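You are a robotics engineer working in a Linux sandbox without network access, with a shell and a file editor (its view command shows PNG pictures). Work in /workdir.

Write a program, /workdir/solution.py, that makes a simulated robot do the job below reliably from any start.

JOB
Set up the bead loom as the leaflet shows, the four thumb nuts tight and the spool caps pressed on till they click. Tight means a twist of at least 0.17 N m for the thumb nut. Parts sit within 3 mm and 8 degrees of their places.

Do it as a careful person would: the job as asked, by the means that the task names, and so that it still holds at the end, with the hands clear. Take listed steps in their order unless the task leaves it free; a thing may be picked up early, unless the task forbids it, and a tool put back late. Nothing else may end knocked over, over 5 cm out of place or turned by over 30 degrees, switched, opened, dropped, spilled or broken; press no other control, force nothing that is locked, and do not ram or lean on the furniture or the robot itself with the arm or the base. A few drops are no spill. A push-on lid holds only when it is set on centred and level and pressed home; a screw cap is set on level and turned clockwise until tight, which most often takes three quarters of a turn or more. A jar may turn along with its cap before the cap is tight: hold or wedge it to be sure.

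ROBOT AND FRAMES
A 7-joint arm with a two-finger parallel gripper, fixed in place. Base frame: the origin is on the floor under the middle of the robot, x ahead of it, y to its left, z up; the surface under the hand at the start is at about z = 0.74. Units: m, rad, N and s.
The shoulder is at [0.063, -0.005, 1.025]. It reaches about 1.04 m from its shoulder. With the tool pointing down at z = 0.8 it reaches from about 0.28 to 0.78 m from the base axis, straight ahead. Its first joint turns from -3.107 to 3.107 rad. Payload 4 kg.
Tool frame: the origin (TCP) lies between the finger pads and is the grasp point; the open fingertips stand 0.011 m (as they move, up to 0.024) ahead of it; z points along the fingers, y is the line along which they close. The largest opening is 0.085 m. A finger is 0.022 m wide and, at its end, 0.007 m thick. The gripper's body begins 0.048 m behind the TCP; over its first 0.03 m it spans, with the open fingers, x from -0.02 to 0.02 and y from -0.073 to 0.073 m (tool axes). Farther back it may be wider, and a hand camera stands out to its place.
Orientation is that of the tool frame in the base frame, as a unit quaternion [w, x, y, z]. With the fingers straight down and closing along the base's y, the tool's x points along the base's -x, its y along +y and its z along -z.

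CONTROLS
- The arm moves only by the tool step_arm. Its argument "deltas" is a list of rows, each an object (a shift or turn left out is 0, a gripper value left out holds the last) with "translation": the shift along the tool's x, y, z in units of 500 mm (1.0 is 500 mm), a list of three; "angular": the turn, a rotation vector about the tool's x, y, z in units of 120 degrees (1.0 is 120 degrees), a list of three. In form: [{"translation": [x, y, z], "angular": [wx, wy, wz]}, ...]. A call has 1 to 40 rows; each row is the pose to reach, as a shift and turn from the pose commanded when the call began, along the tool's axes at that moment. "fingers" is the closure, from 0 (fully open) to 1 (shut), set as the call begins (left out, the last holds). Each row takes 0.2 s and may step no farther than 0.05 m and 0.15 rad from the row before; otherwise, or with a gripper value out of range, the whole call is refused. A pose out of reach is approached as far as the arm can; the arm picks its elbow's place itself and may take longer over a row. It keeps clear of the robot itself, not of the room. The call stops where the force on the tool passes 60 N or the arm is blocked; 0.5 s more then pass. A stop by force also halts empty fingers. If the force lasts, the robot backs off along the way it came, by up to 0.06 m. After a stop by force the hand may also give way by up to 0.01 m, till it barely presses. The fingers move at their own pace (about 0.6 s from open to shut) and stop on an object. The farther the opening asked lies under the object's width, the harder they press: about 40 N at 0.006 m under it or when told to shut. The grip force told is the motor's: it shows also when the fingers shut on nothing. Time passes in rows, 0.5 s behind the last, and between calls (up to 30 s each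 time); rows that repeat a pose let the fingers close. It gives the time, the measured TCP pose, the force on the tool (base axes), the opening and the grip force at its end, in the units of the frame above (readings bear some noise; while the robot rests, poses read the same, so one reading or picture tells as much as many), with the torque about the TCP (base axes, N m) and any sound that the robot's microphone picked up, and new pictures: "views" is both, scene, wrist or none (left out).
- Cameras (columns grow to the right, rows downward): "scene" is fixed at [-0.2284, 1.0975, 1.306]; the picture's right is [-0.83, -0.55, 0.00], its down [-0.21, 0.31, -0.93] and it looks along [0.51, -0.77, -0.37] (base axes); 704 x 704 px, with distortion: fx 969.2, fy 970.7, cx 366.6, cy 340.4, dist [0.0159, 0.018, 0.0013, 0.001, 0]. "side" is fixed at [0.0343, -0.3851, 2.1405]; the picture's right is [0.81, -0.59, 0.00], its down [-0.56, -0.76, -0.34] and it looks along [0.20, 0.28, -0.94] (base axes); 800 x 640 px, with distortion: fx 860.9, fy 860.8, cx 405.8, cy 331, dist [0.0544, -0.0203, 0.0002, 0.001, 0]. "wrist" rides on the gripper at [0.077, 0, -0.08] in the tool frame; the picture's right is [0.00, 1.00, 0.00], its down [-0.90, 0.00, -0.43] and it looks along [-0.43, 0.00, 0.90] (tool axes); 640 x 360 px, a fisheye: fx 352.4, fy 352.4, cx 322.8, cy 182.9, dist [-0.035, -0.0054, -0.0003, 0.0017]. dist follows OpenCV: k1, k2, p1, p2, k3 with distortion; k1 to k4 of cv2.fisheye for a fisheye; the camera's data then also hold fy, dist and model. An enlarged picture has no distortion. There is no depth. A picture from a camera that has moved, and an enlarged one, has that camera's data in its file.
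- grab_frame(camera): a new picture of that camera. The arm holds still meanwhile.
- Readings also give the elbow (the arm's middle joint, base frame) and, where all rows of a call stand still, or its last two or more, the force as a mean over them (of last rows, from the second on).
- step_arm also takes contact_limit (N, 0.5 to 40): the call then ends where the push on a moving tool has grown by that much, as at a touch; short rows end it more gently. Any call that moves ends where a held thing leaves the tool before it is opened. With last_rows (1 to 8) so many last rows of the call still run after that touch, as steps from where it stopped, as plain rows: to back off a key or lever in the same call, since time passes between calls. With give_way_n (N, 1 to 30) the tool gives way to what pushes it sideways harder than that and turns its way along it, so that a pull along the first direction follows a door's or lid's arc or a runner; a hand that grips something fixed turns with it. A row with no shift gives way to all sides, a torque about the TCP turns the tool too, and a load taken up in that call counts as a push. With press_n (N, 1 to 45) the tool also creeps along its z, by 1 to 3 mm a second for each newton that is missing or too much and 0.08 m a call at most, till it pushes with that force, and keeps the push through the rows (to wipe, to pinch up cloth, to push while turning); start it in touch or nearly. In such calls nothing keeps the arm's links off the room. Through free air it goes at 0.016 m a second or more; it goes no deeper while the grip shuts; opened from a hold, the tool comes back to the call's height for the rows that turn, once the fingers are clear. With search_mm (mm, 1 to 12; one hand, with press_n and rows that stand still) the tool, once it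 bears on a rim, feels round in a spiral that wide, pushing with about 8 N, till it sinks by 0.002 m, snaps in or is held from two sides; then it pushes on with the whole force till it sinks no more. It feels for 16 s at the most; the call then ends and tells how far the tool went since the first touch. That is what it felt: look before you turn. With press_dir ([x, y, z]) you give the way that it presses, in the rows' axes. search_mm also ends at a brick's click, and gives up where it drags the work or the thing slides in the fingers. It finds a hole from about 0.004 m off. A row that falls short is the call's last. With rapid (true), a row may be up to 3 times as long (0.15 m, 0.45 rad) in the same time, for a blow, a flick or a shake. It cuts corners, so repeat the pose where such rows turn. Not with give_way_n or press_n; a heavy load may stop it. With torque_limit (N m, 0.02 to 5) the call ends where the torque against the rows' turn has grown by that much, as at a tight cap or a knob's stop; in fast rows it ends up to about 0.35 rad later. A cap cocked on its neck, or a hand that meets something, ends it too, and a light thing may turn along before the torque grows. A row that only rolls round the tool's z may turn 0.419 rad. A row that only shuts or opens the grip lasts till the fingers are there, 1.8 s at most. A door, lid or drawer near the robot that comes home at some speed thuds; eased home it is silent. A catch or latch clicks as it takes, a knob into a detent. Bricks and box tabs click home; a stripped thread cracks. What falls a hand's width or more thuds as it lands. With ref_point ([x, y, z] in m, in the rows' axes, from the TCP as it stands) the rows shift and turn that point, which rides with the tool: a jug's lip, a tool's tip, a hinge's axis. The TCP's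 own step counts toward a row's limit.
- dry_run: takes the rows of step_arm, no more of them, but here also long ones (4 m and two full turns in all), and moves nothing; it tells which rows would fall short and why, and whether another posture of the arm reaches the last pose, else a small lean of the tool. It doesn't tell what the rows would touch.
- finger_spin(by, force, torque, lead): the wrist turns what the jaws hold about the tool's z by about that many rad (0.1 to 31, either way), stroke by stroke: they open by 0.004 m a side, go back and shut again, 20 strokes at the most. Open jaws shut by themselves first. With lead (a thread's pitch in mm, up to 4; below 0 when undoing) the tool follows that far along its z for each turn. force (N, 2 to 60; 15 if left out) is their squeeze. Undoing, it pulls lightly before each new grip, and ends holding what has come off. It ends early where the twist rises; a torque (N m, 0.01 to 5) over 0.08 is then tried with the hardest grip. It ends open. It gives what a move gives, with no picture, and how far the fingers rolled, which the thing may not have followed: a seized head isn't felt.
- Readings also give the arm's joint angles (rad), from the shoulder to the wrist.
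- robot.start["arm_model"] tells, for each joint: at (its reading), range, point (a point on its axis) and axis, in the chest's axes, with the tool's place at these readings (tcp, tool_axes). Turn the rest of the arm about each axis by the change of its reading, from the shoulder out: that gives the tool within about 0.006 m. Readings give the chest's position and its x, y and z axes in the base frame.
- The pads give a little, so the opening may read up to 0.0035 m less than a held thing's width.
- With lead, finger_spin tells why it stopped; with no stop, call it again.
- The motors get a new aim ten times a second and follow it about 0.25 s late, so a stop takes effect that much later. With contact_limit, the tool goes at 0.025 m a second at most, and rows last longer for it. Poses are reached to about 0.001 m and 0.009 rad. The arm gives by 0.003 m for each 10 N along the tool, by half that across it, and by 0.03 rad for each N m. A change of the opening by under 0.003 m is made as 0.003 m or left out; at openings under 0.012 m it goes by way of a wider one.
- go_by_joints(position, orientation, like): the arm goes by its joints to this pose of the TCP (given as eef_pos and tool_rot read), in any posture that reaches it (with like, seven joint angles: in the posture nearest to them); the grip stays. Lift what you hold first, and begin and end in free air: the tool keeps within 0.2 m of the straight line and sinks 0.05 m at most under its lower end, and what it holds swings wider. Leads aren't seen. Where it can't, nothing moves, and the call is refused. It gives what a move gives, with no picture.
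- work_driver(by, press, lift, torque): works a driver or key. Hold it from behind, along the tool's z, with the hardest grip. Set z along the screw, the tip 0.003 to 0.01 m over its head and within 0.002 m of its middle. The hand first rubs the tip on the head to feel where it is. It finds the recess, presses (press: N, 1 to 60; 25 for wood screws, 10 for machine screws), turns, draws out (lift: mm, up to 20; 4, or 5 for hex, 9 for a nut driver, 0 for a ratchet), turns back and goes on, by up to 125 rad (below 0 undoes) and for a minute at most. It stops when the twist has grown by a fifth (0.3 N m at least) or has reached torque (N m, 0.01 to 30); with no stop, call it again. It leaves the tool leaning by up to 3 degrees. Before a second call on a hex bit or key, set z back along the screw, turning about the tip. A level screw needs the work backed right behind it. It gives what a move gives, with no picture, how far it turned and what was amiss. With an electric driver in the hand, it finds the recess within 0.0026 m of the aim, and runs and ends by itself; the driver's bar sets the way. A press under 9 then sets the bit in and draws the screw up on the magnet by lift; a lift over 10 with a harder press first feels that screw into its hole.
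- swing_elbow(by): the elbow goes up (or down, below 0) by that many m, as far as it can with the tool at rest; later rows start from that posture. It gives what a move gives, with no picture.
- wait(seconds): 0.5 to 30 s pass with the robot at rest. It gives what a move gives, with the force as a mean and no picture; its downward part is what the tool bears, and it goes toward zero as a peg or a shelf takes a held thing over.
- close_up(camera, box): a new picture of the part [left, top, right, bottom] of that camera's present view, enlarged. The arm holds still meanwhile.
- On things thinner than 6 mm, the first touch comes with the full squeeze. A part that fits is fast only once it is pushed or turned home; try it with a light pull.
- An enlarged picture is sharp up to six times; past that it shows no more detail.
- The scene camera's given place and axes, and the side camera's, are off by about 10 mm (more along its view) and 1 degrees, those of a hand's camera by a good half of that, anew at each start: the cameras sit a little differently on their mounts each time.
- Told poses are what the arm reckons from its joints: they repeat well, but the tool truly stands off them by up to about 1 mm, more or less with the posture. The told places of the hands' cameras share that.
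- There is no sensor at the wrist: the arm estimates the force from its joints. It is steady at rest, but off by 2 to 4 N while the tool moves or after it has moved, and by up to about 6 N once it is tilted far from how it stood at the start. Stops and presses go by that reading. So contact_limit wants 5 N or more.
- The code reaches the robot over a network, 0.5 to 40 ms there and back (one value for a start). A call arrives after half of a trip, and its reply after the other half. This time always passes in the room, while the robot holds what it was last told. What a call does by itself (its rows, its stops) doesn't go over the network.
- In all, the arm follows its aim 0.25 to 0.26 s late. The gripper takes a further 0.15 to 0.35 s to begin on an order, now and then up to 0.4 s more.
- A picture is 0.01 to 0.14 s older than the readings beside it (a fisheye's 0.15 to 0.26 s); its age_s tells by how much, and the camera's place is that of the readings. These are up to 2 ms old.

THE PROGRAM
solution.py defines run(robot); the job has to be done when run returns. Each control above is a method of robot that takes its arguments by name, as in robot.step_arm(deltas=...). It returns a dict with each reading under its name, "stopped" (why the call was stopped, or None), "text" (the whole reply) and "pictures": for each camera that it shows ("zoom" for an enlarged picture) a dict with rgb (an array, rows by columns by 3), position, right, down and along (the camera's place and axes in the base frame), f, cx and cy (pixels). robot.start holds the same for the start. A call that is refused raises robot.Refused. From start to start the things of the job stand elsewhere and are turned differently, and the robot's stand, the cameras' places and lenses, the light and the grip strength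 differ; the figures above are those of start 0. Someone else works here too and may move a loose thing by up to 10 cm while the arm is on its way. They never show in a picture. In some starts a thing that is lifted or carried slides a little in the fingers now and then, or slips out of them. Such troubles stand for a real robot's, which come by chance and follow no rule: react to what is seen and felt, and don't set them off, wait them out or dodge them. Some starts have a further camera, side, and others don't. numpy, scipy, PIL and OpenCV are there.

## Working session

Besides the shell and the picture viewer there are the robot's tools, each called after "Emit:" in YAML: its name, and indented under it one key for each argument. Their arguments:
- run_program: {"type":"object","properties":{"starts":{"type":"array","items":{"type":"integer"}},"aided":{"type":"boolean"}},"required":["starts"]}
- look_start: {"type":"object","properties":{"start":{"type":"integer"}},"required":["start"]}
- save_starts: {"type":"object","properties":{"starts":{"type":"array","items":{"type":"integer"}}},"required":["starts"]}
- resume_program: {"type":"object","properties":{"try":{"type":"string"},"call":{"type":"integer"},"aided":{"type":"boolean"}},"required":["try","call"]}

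Start 0 reads:
t: 0.0
eef_pos: [0.375, 0.2665, 1.0115]
tool_rot: [0.001, 0.0, 1.0, 0.001]
contact_force: [0.0, 0.0, 0.0]
wrist_torque: [0.0, 0.0, 0.0]
opening: 0.0853
finger_force: 0.0
joint angles: [0.529, 0.293, -0.225, 1.634, 0.068, 1.22, 2.374]
elbow: [0.167, 0.0559, 1.4279]
chest position: [-0.0001, -0.0, 1.0249]
chest axes: [[1.0, 0.0004, 0.0], [-0.0004, 1.0, 0.0], [0.0, 0.0, 1.0]]
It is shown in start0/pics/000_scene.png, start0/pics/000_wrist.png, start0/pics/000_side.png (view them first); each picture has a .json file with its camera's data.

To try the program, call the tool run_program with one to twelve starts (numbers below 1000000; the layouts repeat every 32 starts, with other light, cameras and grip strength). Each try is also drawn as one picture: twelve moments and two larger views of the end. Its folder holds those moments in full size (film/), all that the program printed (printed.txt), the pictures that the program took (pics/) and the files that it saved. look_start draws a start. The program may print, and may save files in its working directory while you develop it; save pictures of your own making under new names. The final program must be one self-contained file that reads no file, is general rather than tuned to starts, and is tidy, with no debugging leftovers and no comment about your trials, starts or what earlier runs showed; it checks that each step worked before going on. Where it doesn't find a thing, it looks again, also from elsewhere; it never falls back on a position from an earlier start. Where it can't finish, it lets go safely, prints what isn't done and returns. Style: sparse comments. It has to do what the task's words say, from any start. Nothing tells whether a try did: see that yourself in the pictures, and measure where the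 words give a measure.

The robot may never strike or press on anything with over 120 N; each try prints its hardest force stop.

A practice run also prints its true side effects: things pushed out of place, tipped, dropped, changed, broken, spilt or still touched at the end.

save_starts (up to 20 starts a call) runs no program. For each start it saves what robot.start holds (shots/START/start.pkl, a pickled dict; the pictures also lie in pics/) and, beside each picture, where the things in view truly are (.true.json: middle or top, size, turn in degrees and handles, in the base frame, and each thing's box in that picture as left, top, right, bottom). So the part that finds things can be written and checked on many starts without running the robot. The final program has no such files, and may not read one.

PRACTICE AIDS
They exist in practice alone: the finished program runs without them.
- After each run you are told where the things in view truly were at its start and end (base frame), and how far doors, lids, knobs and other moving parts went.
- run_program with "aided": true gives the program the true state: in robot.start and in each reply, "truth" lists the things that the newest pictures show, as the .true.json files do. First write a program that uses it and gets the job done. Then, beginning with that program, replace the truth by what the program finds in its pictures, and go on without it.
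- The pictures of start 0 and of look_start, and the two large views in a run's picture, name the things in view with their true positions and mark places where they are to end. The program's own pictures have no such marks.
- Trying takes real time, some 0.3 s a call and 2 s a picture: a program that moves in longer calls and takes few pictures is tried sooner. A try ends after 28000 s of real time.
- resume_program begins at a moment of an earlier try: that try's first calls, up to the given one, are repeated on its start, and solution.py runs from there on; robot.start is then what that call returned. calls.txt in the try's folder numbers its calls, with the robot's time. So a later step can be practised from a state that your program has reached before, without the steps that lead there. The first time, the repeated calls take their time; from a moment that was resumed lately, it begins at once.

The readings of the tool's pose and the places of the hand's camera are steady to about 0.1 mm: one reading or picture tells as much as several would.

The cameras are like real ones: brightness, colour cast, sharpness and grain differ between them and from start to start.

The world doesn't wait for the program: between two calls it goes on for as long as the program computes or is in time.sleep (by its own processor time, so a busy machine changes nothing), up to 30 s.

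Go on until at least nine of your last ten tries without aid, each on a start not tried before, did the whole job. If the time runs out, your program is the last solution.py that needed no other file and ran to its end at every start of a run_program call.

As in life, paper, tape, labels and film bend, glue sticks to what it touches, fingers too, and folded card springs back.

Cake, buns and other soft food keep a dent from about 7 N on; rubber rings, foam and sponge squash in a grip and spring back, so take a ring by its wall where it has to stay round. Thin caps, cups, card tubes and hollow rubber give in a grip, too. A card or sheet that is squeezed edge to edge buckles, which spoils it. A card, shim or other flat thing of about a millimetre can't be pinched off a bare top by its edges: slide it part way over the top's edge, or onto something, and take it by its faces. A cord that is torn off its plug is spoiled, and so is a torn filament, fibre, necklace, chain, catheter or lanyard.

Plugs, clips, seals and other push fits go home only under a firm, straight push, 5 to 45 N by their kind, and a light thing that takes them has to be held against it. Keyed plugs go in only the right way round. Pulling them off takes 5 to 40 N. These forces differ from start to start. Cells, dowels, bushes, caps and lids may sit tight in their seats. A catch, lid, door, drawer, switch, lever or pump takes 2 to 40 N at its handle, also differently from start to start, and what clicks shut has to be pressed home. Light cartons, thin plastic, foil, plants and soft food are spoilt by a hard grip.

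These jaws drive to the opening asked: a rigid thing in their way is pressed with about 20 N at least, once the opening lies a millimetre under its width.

```bash
cd /workdir && ls -laR . | head -50 && cat start0/pics/*.json
```

```text
.:
total 16
drwxr-xr-x  4 agent agent 4096 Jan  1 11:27 .
drwxr-xr-x 22 root  root  4096 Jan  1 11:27 ..
drwxr-xr-x  2 agent agent 4096 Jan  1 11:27 pics
drwxr-xr-x  3 agent agent 4096 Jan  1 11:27 start0

./pics:
total 8
drwxr-xr-x 2 agent agent 4096 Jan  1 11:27 .
drwxr-xr-x 4 agent agent 4096 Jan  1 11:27 ..

./start0:
total 12
drwxr-xr-x 3 agent agent 4096 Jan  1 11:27 .
drwxr-xr-x 4 agent agent 4096 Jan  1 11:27 ..
drwxr-xr-x 2 agent agent 4096 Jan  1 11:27 pics

./start0/pics:
total 1788
drwxr-xr-x 2 agent agent   4096 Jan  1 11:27 .
drwxr-xr-x 3 agent agent   4096 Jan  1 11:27 ..
-rw-r--r-- 1 agent agent    273 Jan  1  1970 000_scene.json
-rw-r--r-- 1 agent agent 762540 Jan  1  1970 000_scene.png
-rw-r--r-- 1 agent agent    274 Jan  1  1970 000_side.json
-rw-r--r-- 1 agent agent 699251 Jan  1  1970 000_side.png
-rw-r--r-- 1 agent agent    271 Jan  1  1970 000_wrist.json
-rw-r--r-- 1 agent agent 343539 Jan  1  1970 000_wrist.png
{"position": [-0.2284, 1.0975, 1.306], "right": [-0.8339, -0.5519, 0.0], "down": [-0.2051, 0.3099, -0.9284], "along": [0.5124, -0.7742, -0.3716], "f": 969.2, "cx": 366.6, "cy": 340.4, "fy": 970.7, "dist": [0.0159, 0.018, 0.0013, 0.001, 0], "model": "radial", "age_s": 0.02}{"position": [0.0343, -0.3851, 2.1405], "right": [0.8064, -0.5913, 0.0], "down": [-0.5559, -0.7581, -0.3411], "along": [0.2017, 0.2751, -0.94], "f": 860.9, "cx": 405.8, "cy": 331.0, "fy": 860.8, "dist": [0.0544, -0.0203, 0.0002, 0.001, 0], "model": "radial", "age_s": 0.054}{"position": [0.2984, 0.2667, 1.0912], "right": [-0.0029, 1.0, 0.001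], "down": [0.9017, 0.0022, 0.4324], "along": [0.4324, 0.0021, -0.9017], "f": 352.4, "cx": 322.8, "cy": 182.9, "fy": 352.4, "dist": [-0.035, -0.0054, -0.0003, 0.0017], "model": "fisheye", "age_s": 0.246}
```

View /workdir/start0/pics/000_scene.png

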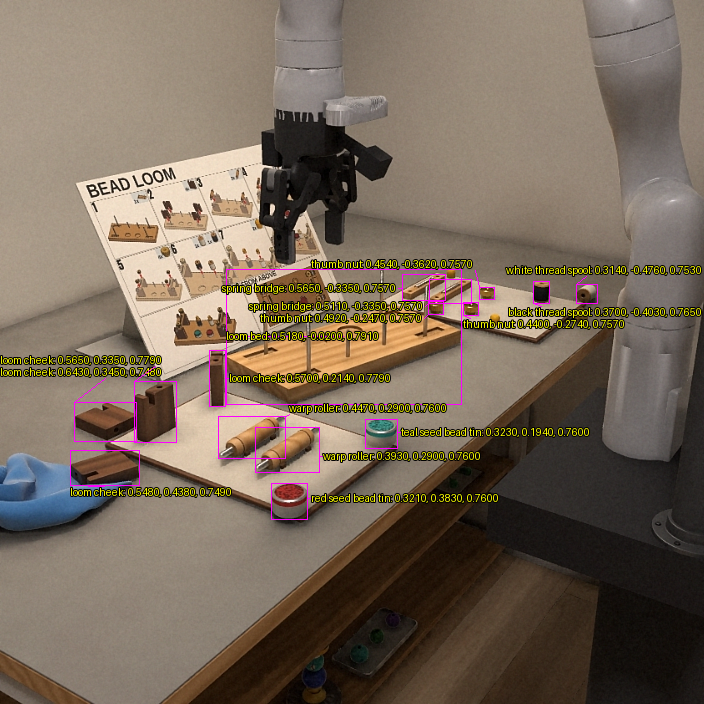

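View /workdir/start0/pics/000_wrist.png

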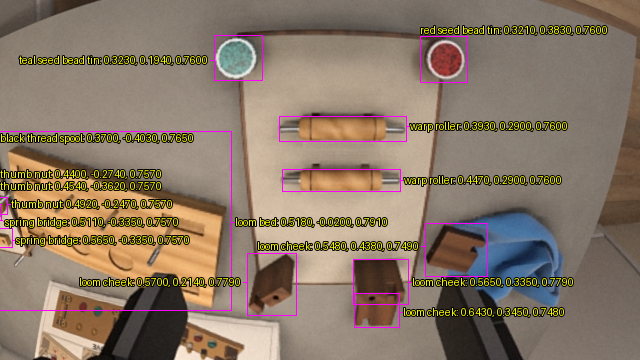

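View /workdir/start0/pics/000_side.png

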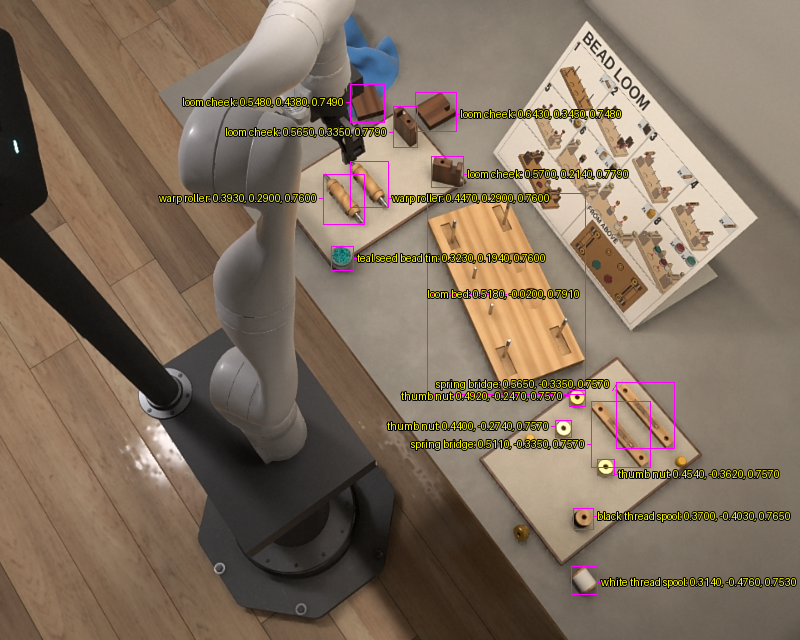

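Emit:
save_starts:
  starts: [0,1,2,3,4,5,6,7,8,9,10,11,12,13,14,15]

```text
shots/0: start.pkl, pics/000_scene.true.json, pics/000_wrist.true.json, pics/000_side.true.json
shots/1: start.pkl, pics/000_scene.true.json, pics/000_wrist.true.json, pics/000_side.true.json
shots/2: start.pkl, pics/000_scene.true.json, pics/000_wrist.true.json, pics/000_side.true.json
shots/3: start.pkl, pics/000_scene.true.json, pics/000_wrist.true.json, pics/000_side.true.json
shots/4: start.pkl, pics/000_scene.true.json, pics/000_wrist.true.json, pics/000_side.true.json
shots/5: start.pkl, pics/000_scene.true.json, pics/000_wrist.true.json, pics/000_side.true.json
shots/6: start.pkl, pics/000_scene.true.json, pics/000_wrist.true.json, pics/000_side.true.json
shots/7: start.pkl, pics/000_scene.true.json, pics/000_wrist.true.json, pics/000_side.true.json
shots/8: start.pkl, pics/000_scene.true.json, pics/000_wrist.true.json, pics/000_side.true.json
shots/9: start.pkl, pics/000_scene.true.json, pics/000_wrist.true.json, pics/000_side.true.json
shots/10: start.pkl, pics/000_scene.true.json, pics/000_wrist.true.json, pics/000_side.true.json
shots/11: start.pkl, pics/000_scene.true.json, pics/000_wrist.true.json, pics/000_side.true.json
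shots/12: start.pkl, pics/000_scene.true.json, pics/000_wrist.true.json, pics/000_side.true.json
shots/13: start.pkl, pics/000_scene.true.json, pics/000_wrist.true.json, pics/000_side.true.json
shots/14: start.pkl, pics/000_scene.true.json, pics/000_wrist.true.json, pics/000_side.true.json
shots/15: start.pkl, pics/000_scene.true.json, pics/000_wrist.true.json, pics/000_side.true.json
```

```bash
cd /workdir && nproc && free -g && python3 -c "import numpy, scipy, cv2, PIL, sys; print(sys.version, numpy.__version__, scipy.__version__, cv2.__version__, PIL.__version__)"; pip list 2>/dev/null
```

```text
2
               total        used        free      shared  buff/cache   available
Mem:               3           0           3           0           0           3
Swap:              0           0           0
3.13.15 (main, Aug  5 2026, 12:25:43) [GCC 15.3.0] 2.3.5 1.16.1 4.12.0 12.3.0
```

```bash
cd /workdir && ls -R shots/0 && cat shots/0/pics/000_side.true.json && echo && python3 -c "
import pickle
d=pickle.load(open('shots/0/start.pkl','rb'))
for k,v in d.items():
    if k=='pictures':
        for c,p in v.items(): print(c,{a:(b if a!='rgb' else b.shape) for a,b in p.items()})
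    else: print(k,repr(v))
"
```

```text
shots/0:
pics
start.pkl

shots/0/pics:
000_scene.json
000_scene.png
000_scene.true.json
000_side.json
000_side.png
000_side.true.json
000_wrist.json
000_wrist.png
000_wrist.true.json
{"time_s": 0.0, "things": [{"name": "loom bed", "centre": [0.518, -0.02, 0.791], "size": [0.34, 0.15, 0.102], "yaw": 75.0, "tilt": 0, "foot_top_z": [0.74, 0.842], "box": [427, 193, 585, 394]}, {"name": "loom cheek", "centre": [0.643, 0.345, 0.748], "size": [0.052, 0.016, 0.06], "yaw": -93.0, "tilt": 90, "foot_top_z": [0.74, 0.756], "box": [415, 92, 456, 131]}, {"name": "loom cheek", "centre": [0.565, 0.335, 0.779], "size": [0.052, 0.016, 0.06], "yaw": 90.0, "tilt": 0, "foot_top_z": [0.749, 0.809], "box": [393, 106, 417, 147]}, {"name": "loom cheek", "centre": [0.548, 0.438, 0.749], "size": [0.052, 0.016, 0.06], "yaw": 163.0, "tilt": 89, "foot_top_z": [0.74, 0.759], "box": [350, 84, 384, 122]}, {"name": "loom cheek", "centre": [0.57, 0.214, 0.779], "size": [0.052, 0.016, 0.06], "yaw": -51.0, "tilt": 0, "foot_top_z": [0.749, 0.809], "box": [431, 156, 463, 187]}, {"name": "warp roller", "centre": [0.447, 0.29, 0.76], "size": [0.022, 0.12, 0.022], "yaw": -180.0, "tilt": 4, "foot_top_z": [0.748, 0.772], "box": [350, 161, 388, 207]}, {"name": "spring bridge", "centre": [0.565, -0.335, 0.757], "size": [0.018, 0.122, 0.016], "yaw": -180.0, "tilt": 0, "foot_top_z": [0.749, 0.765], "box": [616, 382, 674, 448]}, {"name": "black thread spool", "centre": [0.37, -0.403, 0.765], "size": [0.026, 0.026, 0.032], "yaw": -62.0, "tilt": 0, "foot_top_z": [0.749, 0.781], "box": [573, 508, 593, 529]}, {"name": "teal seed bead tin", "centre": [0.323, 0.194, 0.76], "size": [0.038, 0.038, 0.022], "yaw": 142.0, "tilt": 0, "foot_top_z": [0.749, 0.771], "box": [331, 246, 353, 270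]}, {"name": "warp roller", "centre": [0.393, 0.29, 0.76], "size": [0.022, 0.12, 0.022], "yaw": -180.0, "tilt": 4, "foot_top_z": [0.748, 0.772], "box": [323, 174, 364, 224]}, {"name": "spring bridge", "centre": [0.511, -0.335, 0.757], "size": [0.018, 0.122, 0.016], "yaw": -180.0, "tilt": 0, "foot_top_z": [0.749, 0.765], "box": [591, 401, 650, 467]}, {"name": "white thread spool", "centre": [0.314, -0.476, 0.753], "size": [0.026, 0.026, 0.032], "yaw": 178.0, "tilt": 90, "foot_top_z": [0.737, 0.768], "box": [571, 566, 597, 594]}, {"name": "red seed bead tin", "centre": [0.321, 0.383, 0.76], "size": [0.038, 0.038, 0.022], "yaw": -150.0, "tilt": 0, "foot_top_z": [0.749, 0.771]}, {"name": "thumb nut", "centre": [0.44, -0.274, 0.757], "size": [0.025, 0.025, 0.016], "yaw": -18.0, "tilt": 0, "foot_top_z": [0.749, 0.765], "box": [555, 420, 571, 437]}, {"name": "thumb nut", "centre": [0.492, -0.247, 0.757], "size": [0.025, 0.025, 0.016], "yaw": -89.0, "tilt": 0, "foot_top_z": [0.749, 0.765], "box": [569, 390, 585, 406]}, {"name": "thumb nut", "centre": [0.454, -0.362, 0.757], "size": [0.025, 0.025, 0.016], "yaw": 90.0, "tilt": 0, "foot_top_z": [0.749, 0.765], "box": [597, 459, 614, 475]}]}
stopped None
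text 't: 0.0\neef_pos: [0.375, 0.2665, 1.0115]\ntool_rot: [0.001, 0.0, 1.0, 0.001]\ncontact_force: [0.0, 0.0, 0.0]\nwrist_torque: [0.0, 0.0, 0.0]\nopening: 0.0853\nfinger_force: 0.0\njoint angles: [0.529, 0.293, -0.225, 1.634, 0.068, 1.22, 2.374]\nelbow: [0.167, 0.0559, 1.4279]\nchest position: [-0.0001, -0.0, 1.0249]\nchest axes: [[1.0, 0.0004, 0.0], [-0.0004, 1.0, 0.0], [0.0, 0.0, 1.0]]'
t 0.0
eef_pos [0.375, 0.2665, 1.0115]
tool_rot [0.001, 0.0, 1.0, 0.001]
contact_force [0.0, 0.0, 0.0]
wrist_torque [0.0, 0.0, 0.0]
opening 0.0853
finger_force 0.0
joint angles [0.529, 0.293, -0.225, 1.634, 0.068, 1.22, 2.374]
elbow [0.167, 0.0559, 1.4279]
chest position [-0.0001, -0.0, 1.0249]
chest axes [[1.0, 0.0004, 0.0], [-0.0004, 1.0, 0.0], [0.0, 0.0, 1.0]]
scene {'position': array([-0.2284,  1.0975,  1.306 ]), 'right': array([-0.8339, -0.5519,  0.    ]), 'down': array([-0.2051,  0.3099, -0.9284]), 'along': array([ 0.5124, -0.7742, -0.3716]), 'f': 969.2, 'cx': 366.6, 'cy': 340.4, 'fy': 970.7, 'dist': array([0.0159, 0.018 , 0.0013, 0.001 , 0.    ]), 'model': 'radial', 'age_s': 0.02, 'rgb': (704, 704, 3)}
wrist {'position': array([0.2984, 0.2667, 1.0912]), 'right': array([-0.0029,  1.    ,  0.001 ]), 'down': array([0.9017, 0.0022, 0.4324]), 'along': array([ 0.4324,  0.0021, -0.9017]), 'f': 352.4, 'cx': 322.8, 'cy': 182.9, 'fy': 352.4, 'dist': array([-0.035 , -0.0054, -0.0003,  0.0017]), 'model': 'fisheye', 'age_s': 0.246, 'rgb': (360, 640, 3)}
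side {'position': array([ 0.0343, -0.3851,  2.1405]), 'right': array([ 0.8064, -0.5913,  0.    ]), 'down': array([-0.5559, -0.7581, -0.3411]), 'along': array([ 0.2017,  0.2751, -0.94  ]), 'f': 860.9, 'cx': 405.8, 'cy': 331.0, 'fy': 860.8, 'dist': array([ 0.0544, -0.0203,  0.0002,  0.001 ,  0.    ]), 'model': 'radial', 'age_s': 0.054, 'rgb': (640, 800, 3)}
arm_model {'at': [0.52831, 0.29339, -0.22497, 1.6338, 0.06824, 1.21981, 2.37435], 'range': [[-3.05433, 3.05433], [-2.19911, 2.19911], [-3.05433, 3.05433], [0.03491, 2.53073], [-3.05433, 3.05433], [-2.04204, 2.04204], [-3.05433, 3.05433]], 'point': [[0.06, 0.0, -0.1284], [0.0627, -0.0046, 0.0], [0.1185, 0.0205, 0.2014], [0.1667, 0.0559, 0.4032], [0.3034, 0.1965, 0.3324], [0.3749, 0.2658, 0.2963], [0.375, 0.2663, 0.1288]], 'axis': [[0.0, 0.0, 1.0], [-0.5041, 0.8637, 0.0], [-0.2497, -0.1457, -0.9573], [-0.6758, 0.7343, 0.0645], [-0.6764, -0.6526, 0.3415], [-0.6942, 0.7198, 0.0004], [-0.0016, -0.002, 1.0]], 'slides': [False, False, False, False, False, False, False], 'tcp': [0.3753, 0.2666, -0.0132], 'tool_axes': [[-1.0, -0.0001, -0.0016], [-0.0001, 1.0, 0.002], [0.0016, 0.002, -1.0]]}
```

```bash
cd /workdir && cat > /tmp/mont.py <<'E'
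import pickle,numpy as np,cv2,sys
for cam,name in (('side','m_side'),('scene','m_scene'),('wrist','m_wrist')):
    ims=[]
    for s in range(16):
        d=pickle.load(open(f'shots/{s}/start.pkl','rb'))
        if cam in d['pictures']:
            im=d['pictures'][cam]['rgb'][...,::-1].copy()
            cv2.putText(im,str(s),(10,30),0,1,(0,255,0),2)
            ims.append(im)
        else: print(s,'no',cam)
    print(cam,[i.shape for i in ims])
    for k in range(0,len(ims),4):
        g=ims[k:k+4]
        if len(g)==4 and len(set(i.shape for i in g))==1:
            cv2.imwrite(f'/tmp/{name}{k//4}.png',np.vstack([np.hstack(g[:2]),np.hstack(g[2:])]))
E
python3 /tmp/mont.py; python3 - <<'E'
import json,glob
for s in range(16):
    seen={}
    for f in glob.glob(f'/workdir/shots/{s}/pics/*.true.json'):
        for t in json.load(open(f))['things']:
            seen[(t['name'],tuple(t['centre']))]=t
    print('---',s)
    for k in sorted(seen):
        t=seen[k]; print('  ',t['name'],t['centre'],t['size'],t['yaw'],t['tilt'],t['foot_top_z'],{a:b for a,b in t.items() if a not in('name','centre','size','yaw','tilt','foot_top_z','box')} or '')
    if s==3: break
E
```

```text
side [(640, 800, 3), (640, 800, 3), (640, 800, 3), (640, 800, 3), (640, 800, 3), (640, 800, 3), (640, 800, 3), (640, 800, 3), (640, 800, 3), (640, 800, 3), (640, 800, 3), (640, 800, 3), (640, 800, 3), (640, 800, 3), (640, 800, 3), (640, 800, 3)]
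scene [(704, 704, 3), (704, 704, 3), (704, 704, 3), (704, 704, 3), (704, 704, 3), (704, 704, 3), (704, 704, 3), (704, 704, 3), (704, 704, 3), (704, 704, 3), (704, 704, 3), (704, 704, 3), (704, 704, 3), (704, 704, 3), (704, 704, 3), (704, 704, 3)]
wrist [(360, 640, 3), (360, 640, 3), (360, 640, 3), (360, 640, 3), (360, 640, 3), (360, 640, 3), (360, 640, 3), (360, 640, 3), (360, 640, 3), (360, 640, 3), (360, 640, 3), (360, 640, 3), (360, 640, 3), (360, 640, 3), (360, 640, 3), (360, 640, 3)]
--- 0
   black thread spool [0.37, -0.403, 0.765] [0.026, 0.026, 0.032] -62.0 0 [0.749, 0.781] 
   loom bed [0.518, -0.02, 0.791] [0.34, 0.15, 0.102] 75.0 0 [0.74, 0.842] 
   loom cheek [0.548, 0.438, 0.749] [0.052, 0.016, 0.06] 163.0 89 [0.74, 0.759] 
   loom cheek [0.565, 0.335, 0.779] [0.052, 0.016, 0.06] 90.0 0 [0.749, 0.809] 
   loom cheek [0.57, 0.214, 0.779] [0.052, 0.016, 0.06] -51.0 0 [0.749, 0.809] 
   loom cheek [0.643, 0.345, 0.748] [0.052, 0.016, 0.06] -93.0 90 [0.74, 0.756] 
   red seed bead tin [0.321, 0.383, 0.76] [0.038, 0.038, 0.022] -150.0 0 [0.749, 0.771] 
   spring bridge [0.511, -0.335, 0.757] [0.018, 0.122, 0.016] -180.0 0 [0.749, 0.765] 
   spring bridge [0.565, -0.335, 0.757] [0.018, 0.122, 0.016] -180.0 0 [0.749, 0.765] 
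   teal seed bead tin [0.323, 0.194, 0.76] [0.038, 0.038, 0.022] 142.0 0 [0.749, 0.771] 
   thumb nut [0.44, -0.274, 0.757] [0.025, 0.025, 0.016] -18.0 0 [0.749, 0.765] 
   thumb nut [0.454, -0.362, 0.757] [0.025, 0.025, 0.016] 90.0 0 [0.749, 0.765] 
   thumb nut [0.492, -0.247, 0.757] [0.025, 0.025, 0.016] -89.0 0 [0.749, 0.765] 
   warp roller [0.393, 0.29, 0.76] [0.022, 0.12, 0.022] -180.0 4 [0.748, 0.772] 
   warp roller [0.447, 0.29, 0.76] [0.022, 0.12, 0.022] -180.0 4 [0.748, 0.772] 
   white thread spool [0.314, -0.476, 0.753] [0.026, 0.026, 0.032] 178.0 90 [0.737, 0.768] 
--- 1
   black thread spool [0.45, -0.36, 0.765] [0.026, 0.026, 0.032] 84.0 0 [0.749, 0.781] 
   loom bed [0.565, -0.002, 0.791] [0.34, 0.15, 0.102] -96.0 0 [0.74, 0.842] 
   loom cheek [0.411, 0.219, 0.779] [0.052, 0.016, 0.06] -25.0 0 [0.749, 0.809] 
   loom cheek [0.432, 0.404, 0.779] [0.052, 0.016, 0.06] 21.0 0 [0.749, 0.809] 
   loom cheek [0.691, 0.212, 0.77] [0.052, 0.016, 0.06] -90.0 0 [0.74, 0.8] 
   loom cheek [0.779, 0.314, 0.77] [0.052, 0.016, 0.06] 50.0 0 [0.74, 0.8] 
   red seed bead tin [0.359, 0.394, 0.76] [0.038, 0.038, 0.022] -89.0 0 [0.749, 0.771] 
   spring bridge [0.52, -0.319, 0.757] [0.018, 0.122, 0.016] -89.0 0 [0.749, 0.765] 
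   spring bridge [0.597, -0.367, 0.757] [0.018, 0.122, 0.016] 84.0 0 [0.749, 0.765] 
   teal seed bead tin [0.559, 0.359, 0.76] [0.038, 0.038, 0.022] -60.0 0 [0.749, 0.771] 
   thumb nut [0.454, -0.274, 0.757] [0.025, 0.025, 0.016] 77.0 0 [0.749, 0.765] 
   thumb nut [0.502, -0.21, 0.748] [0.025, 0.025, 0.016] -29.0 0 [0.74, 0.756] 
   thumb nut [0.504, -0.252, 0.757] [0.025, 0.025, 0.016] 90.0 0 [0.749, 0.765] 
   warp roller [0.437, 0.314, 0.76] [0.022, 0.12, 0.022] 179.0 4 [0.748, 0.772] 
   warp roller [0.491, 0.312, 0.76] [0.022, 0.12, 0.022] 179.0 4 [0.748, 0.772] 
   white thread spool [0.563, -0.453, 0.756] [0.026, 0.026, 0.032] 177.0 0 [0.74, 0.772] 
--- 2
   black thread spool [0.454, -0.483, 0.765] [0.026, 0.026, 0.032] 39.0 0 [0.749, 0.781] 
   loom bed [0.509, -0.057, 0.791] [0.34, 0.15, 0.102] 138.0 0 [0.74, 0.842] 
   loom cheek [0.337, 0.248, 0.77] [0.052, 0.016, 0.06] -91.0 0 [0.74, 0.8] 
   loom cheek [0.571, 0.271, 0.779] [0.052, 0.016, 0.06] -72.0 0 [0.749, 0.809] 
   loom cheek [0.615, 0.285, 0.779] [0.052, 0.016, 0.06] 90.0 0 [0.749, 0.809] 
   loom cheek [0.737, 0.232, 0.77] [0.052, 0.016, 0.06] 118.0 0 [0.74, 0.8] 
   red seed bead tin [0.384, 0.285, 0.76] [0.038, 0.038, 0.022] 90.0 0 [0.749, 0.771] 
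   spring bridge [0.561, -0.385, 0.757] [0.018, 0.122, 0.016] -180.0 0 [0.749, 0.765] 
   spring bridge [0.615, -0.385, 0.757] [0.018, 0.122, 0.016] -180.0 0 [0.749, 0.765] 
   teal seed bead tin [0.372, 0.355, 0.756] [0.038, 0.038, 0.022] -27.0 17 [0.738, 0.774] 
   thumb nut [0.452, -0.387, 0.757] [0.025, 0.025, 0.016] 21.0 0 [0.749, 0.765] 
   thumb nut [0.504, -0.357, 0.757] [0.025, 0.025, 0.016] 90.0 0 [0.749, 0.765] 
   thumb nut [0.505, -0.421, 0.757] [0.025, 0.025, 0.016] -30.0 0 [0.749, 0.765] 
   warp roller [0.443, 0.24, 0.76] [0.022, 0.12, 0.022] -180.0 4 [0.748, 0.772] 
   warp roller [0.533, 0.198, 0.76] [0.022, 0.12, 0.022] -69.0 0 [0.749, 0.771] 
   white thread spool [0.639, -0.515, 0.753] [0.026, 0.026, 0.032] -178.0 90 [0.735, 0.771] 
--- 3
   black thread spool [0.366, -0.316, 0.765] [0.026, 0.026, 0.032] -170.0 0 [0.749, 0.781] 
   loom bed [0.481, 0.058, 0.791] [0.34, 0.15, 0.102] -142.0 0 [0.74, 0.842] 
   loom cheek [0.401, 0.34, 0.779] [0.052, 0.016, 0.06] 112.0 0 [0.749, 0.809] 
   loom cheek [0.64, 0.539, 0.749] [0.052, 0.016, 0.06] -1.0 89 [0.74, 0.758] 
   loom cheek [0.673, 0.251, 0.77] [0.052, 0.016, 0.06] -16.0 0 [0.74, 0.8] 
   loom cheek [0.745, 0.447, 0.77] [0.052, 0.016, 0.06] 135.0 0 [0.74, 0.8] 
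   red seed bead tin [0.568, 0.435, 0.76] [0.038, 0.038, 0.022] 141.0 0 [0.749, 0.771] 
   spring bridge [0.565, -0.238, 0.757] [0.018, 0.122, 0.016] -177.0 0 [0.749, 0.765] 
   spring bridge [0.619, -0.235, 0.757] [0.018, 0.122, 0.016] -177.0 0 [0.749, 0.765] 
   teal seed bead tin [0.557, 0.5, 0.757] [0.038, 0.038, 0.022] 5.0 23 [0.739, 0.775] 
   thumb nut [0.504, -0.159, 0.757] [0.025, 0.025, 0.016] 93.0 0 [0.749, 0.765] 
   thumb nut [0.51, -0.268, 0.757] [0.025, 0.025, 0.016] 93.0 0 [0.749, 0.765] 
   thumb nut [0.526, -0.214, 0.757] [0.025, 0.025, 0.016] -67.0 0 [0.749, 0.765] 
   warp roller [0.443, 0.39, 0.76] [0.022, 0.12, 0.022] -180.0 4 [0.748, 0.772] 
   warp roller [0.538, 0.317, 0.76] [0.022, 0.12, 0.022] -35.0 9 [0.747, 0.772] 
   white thread spool [0.552, -0.342, 0.765] [0.026, 0.026, 0.032] -23.0 0 [0.749, 0.781] 
```

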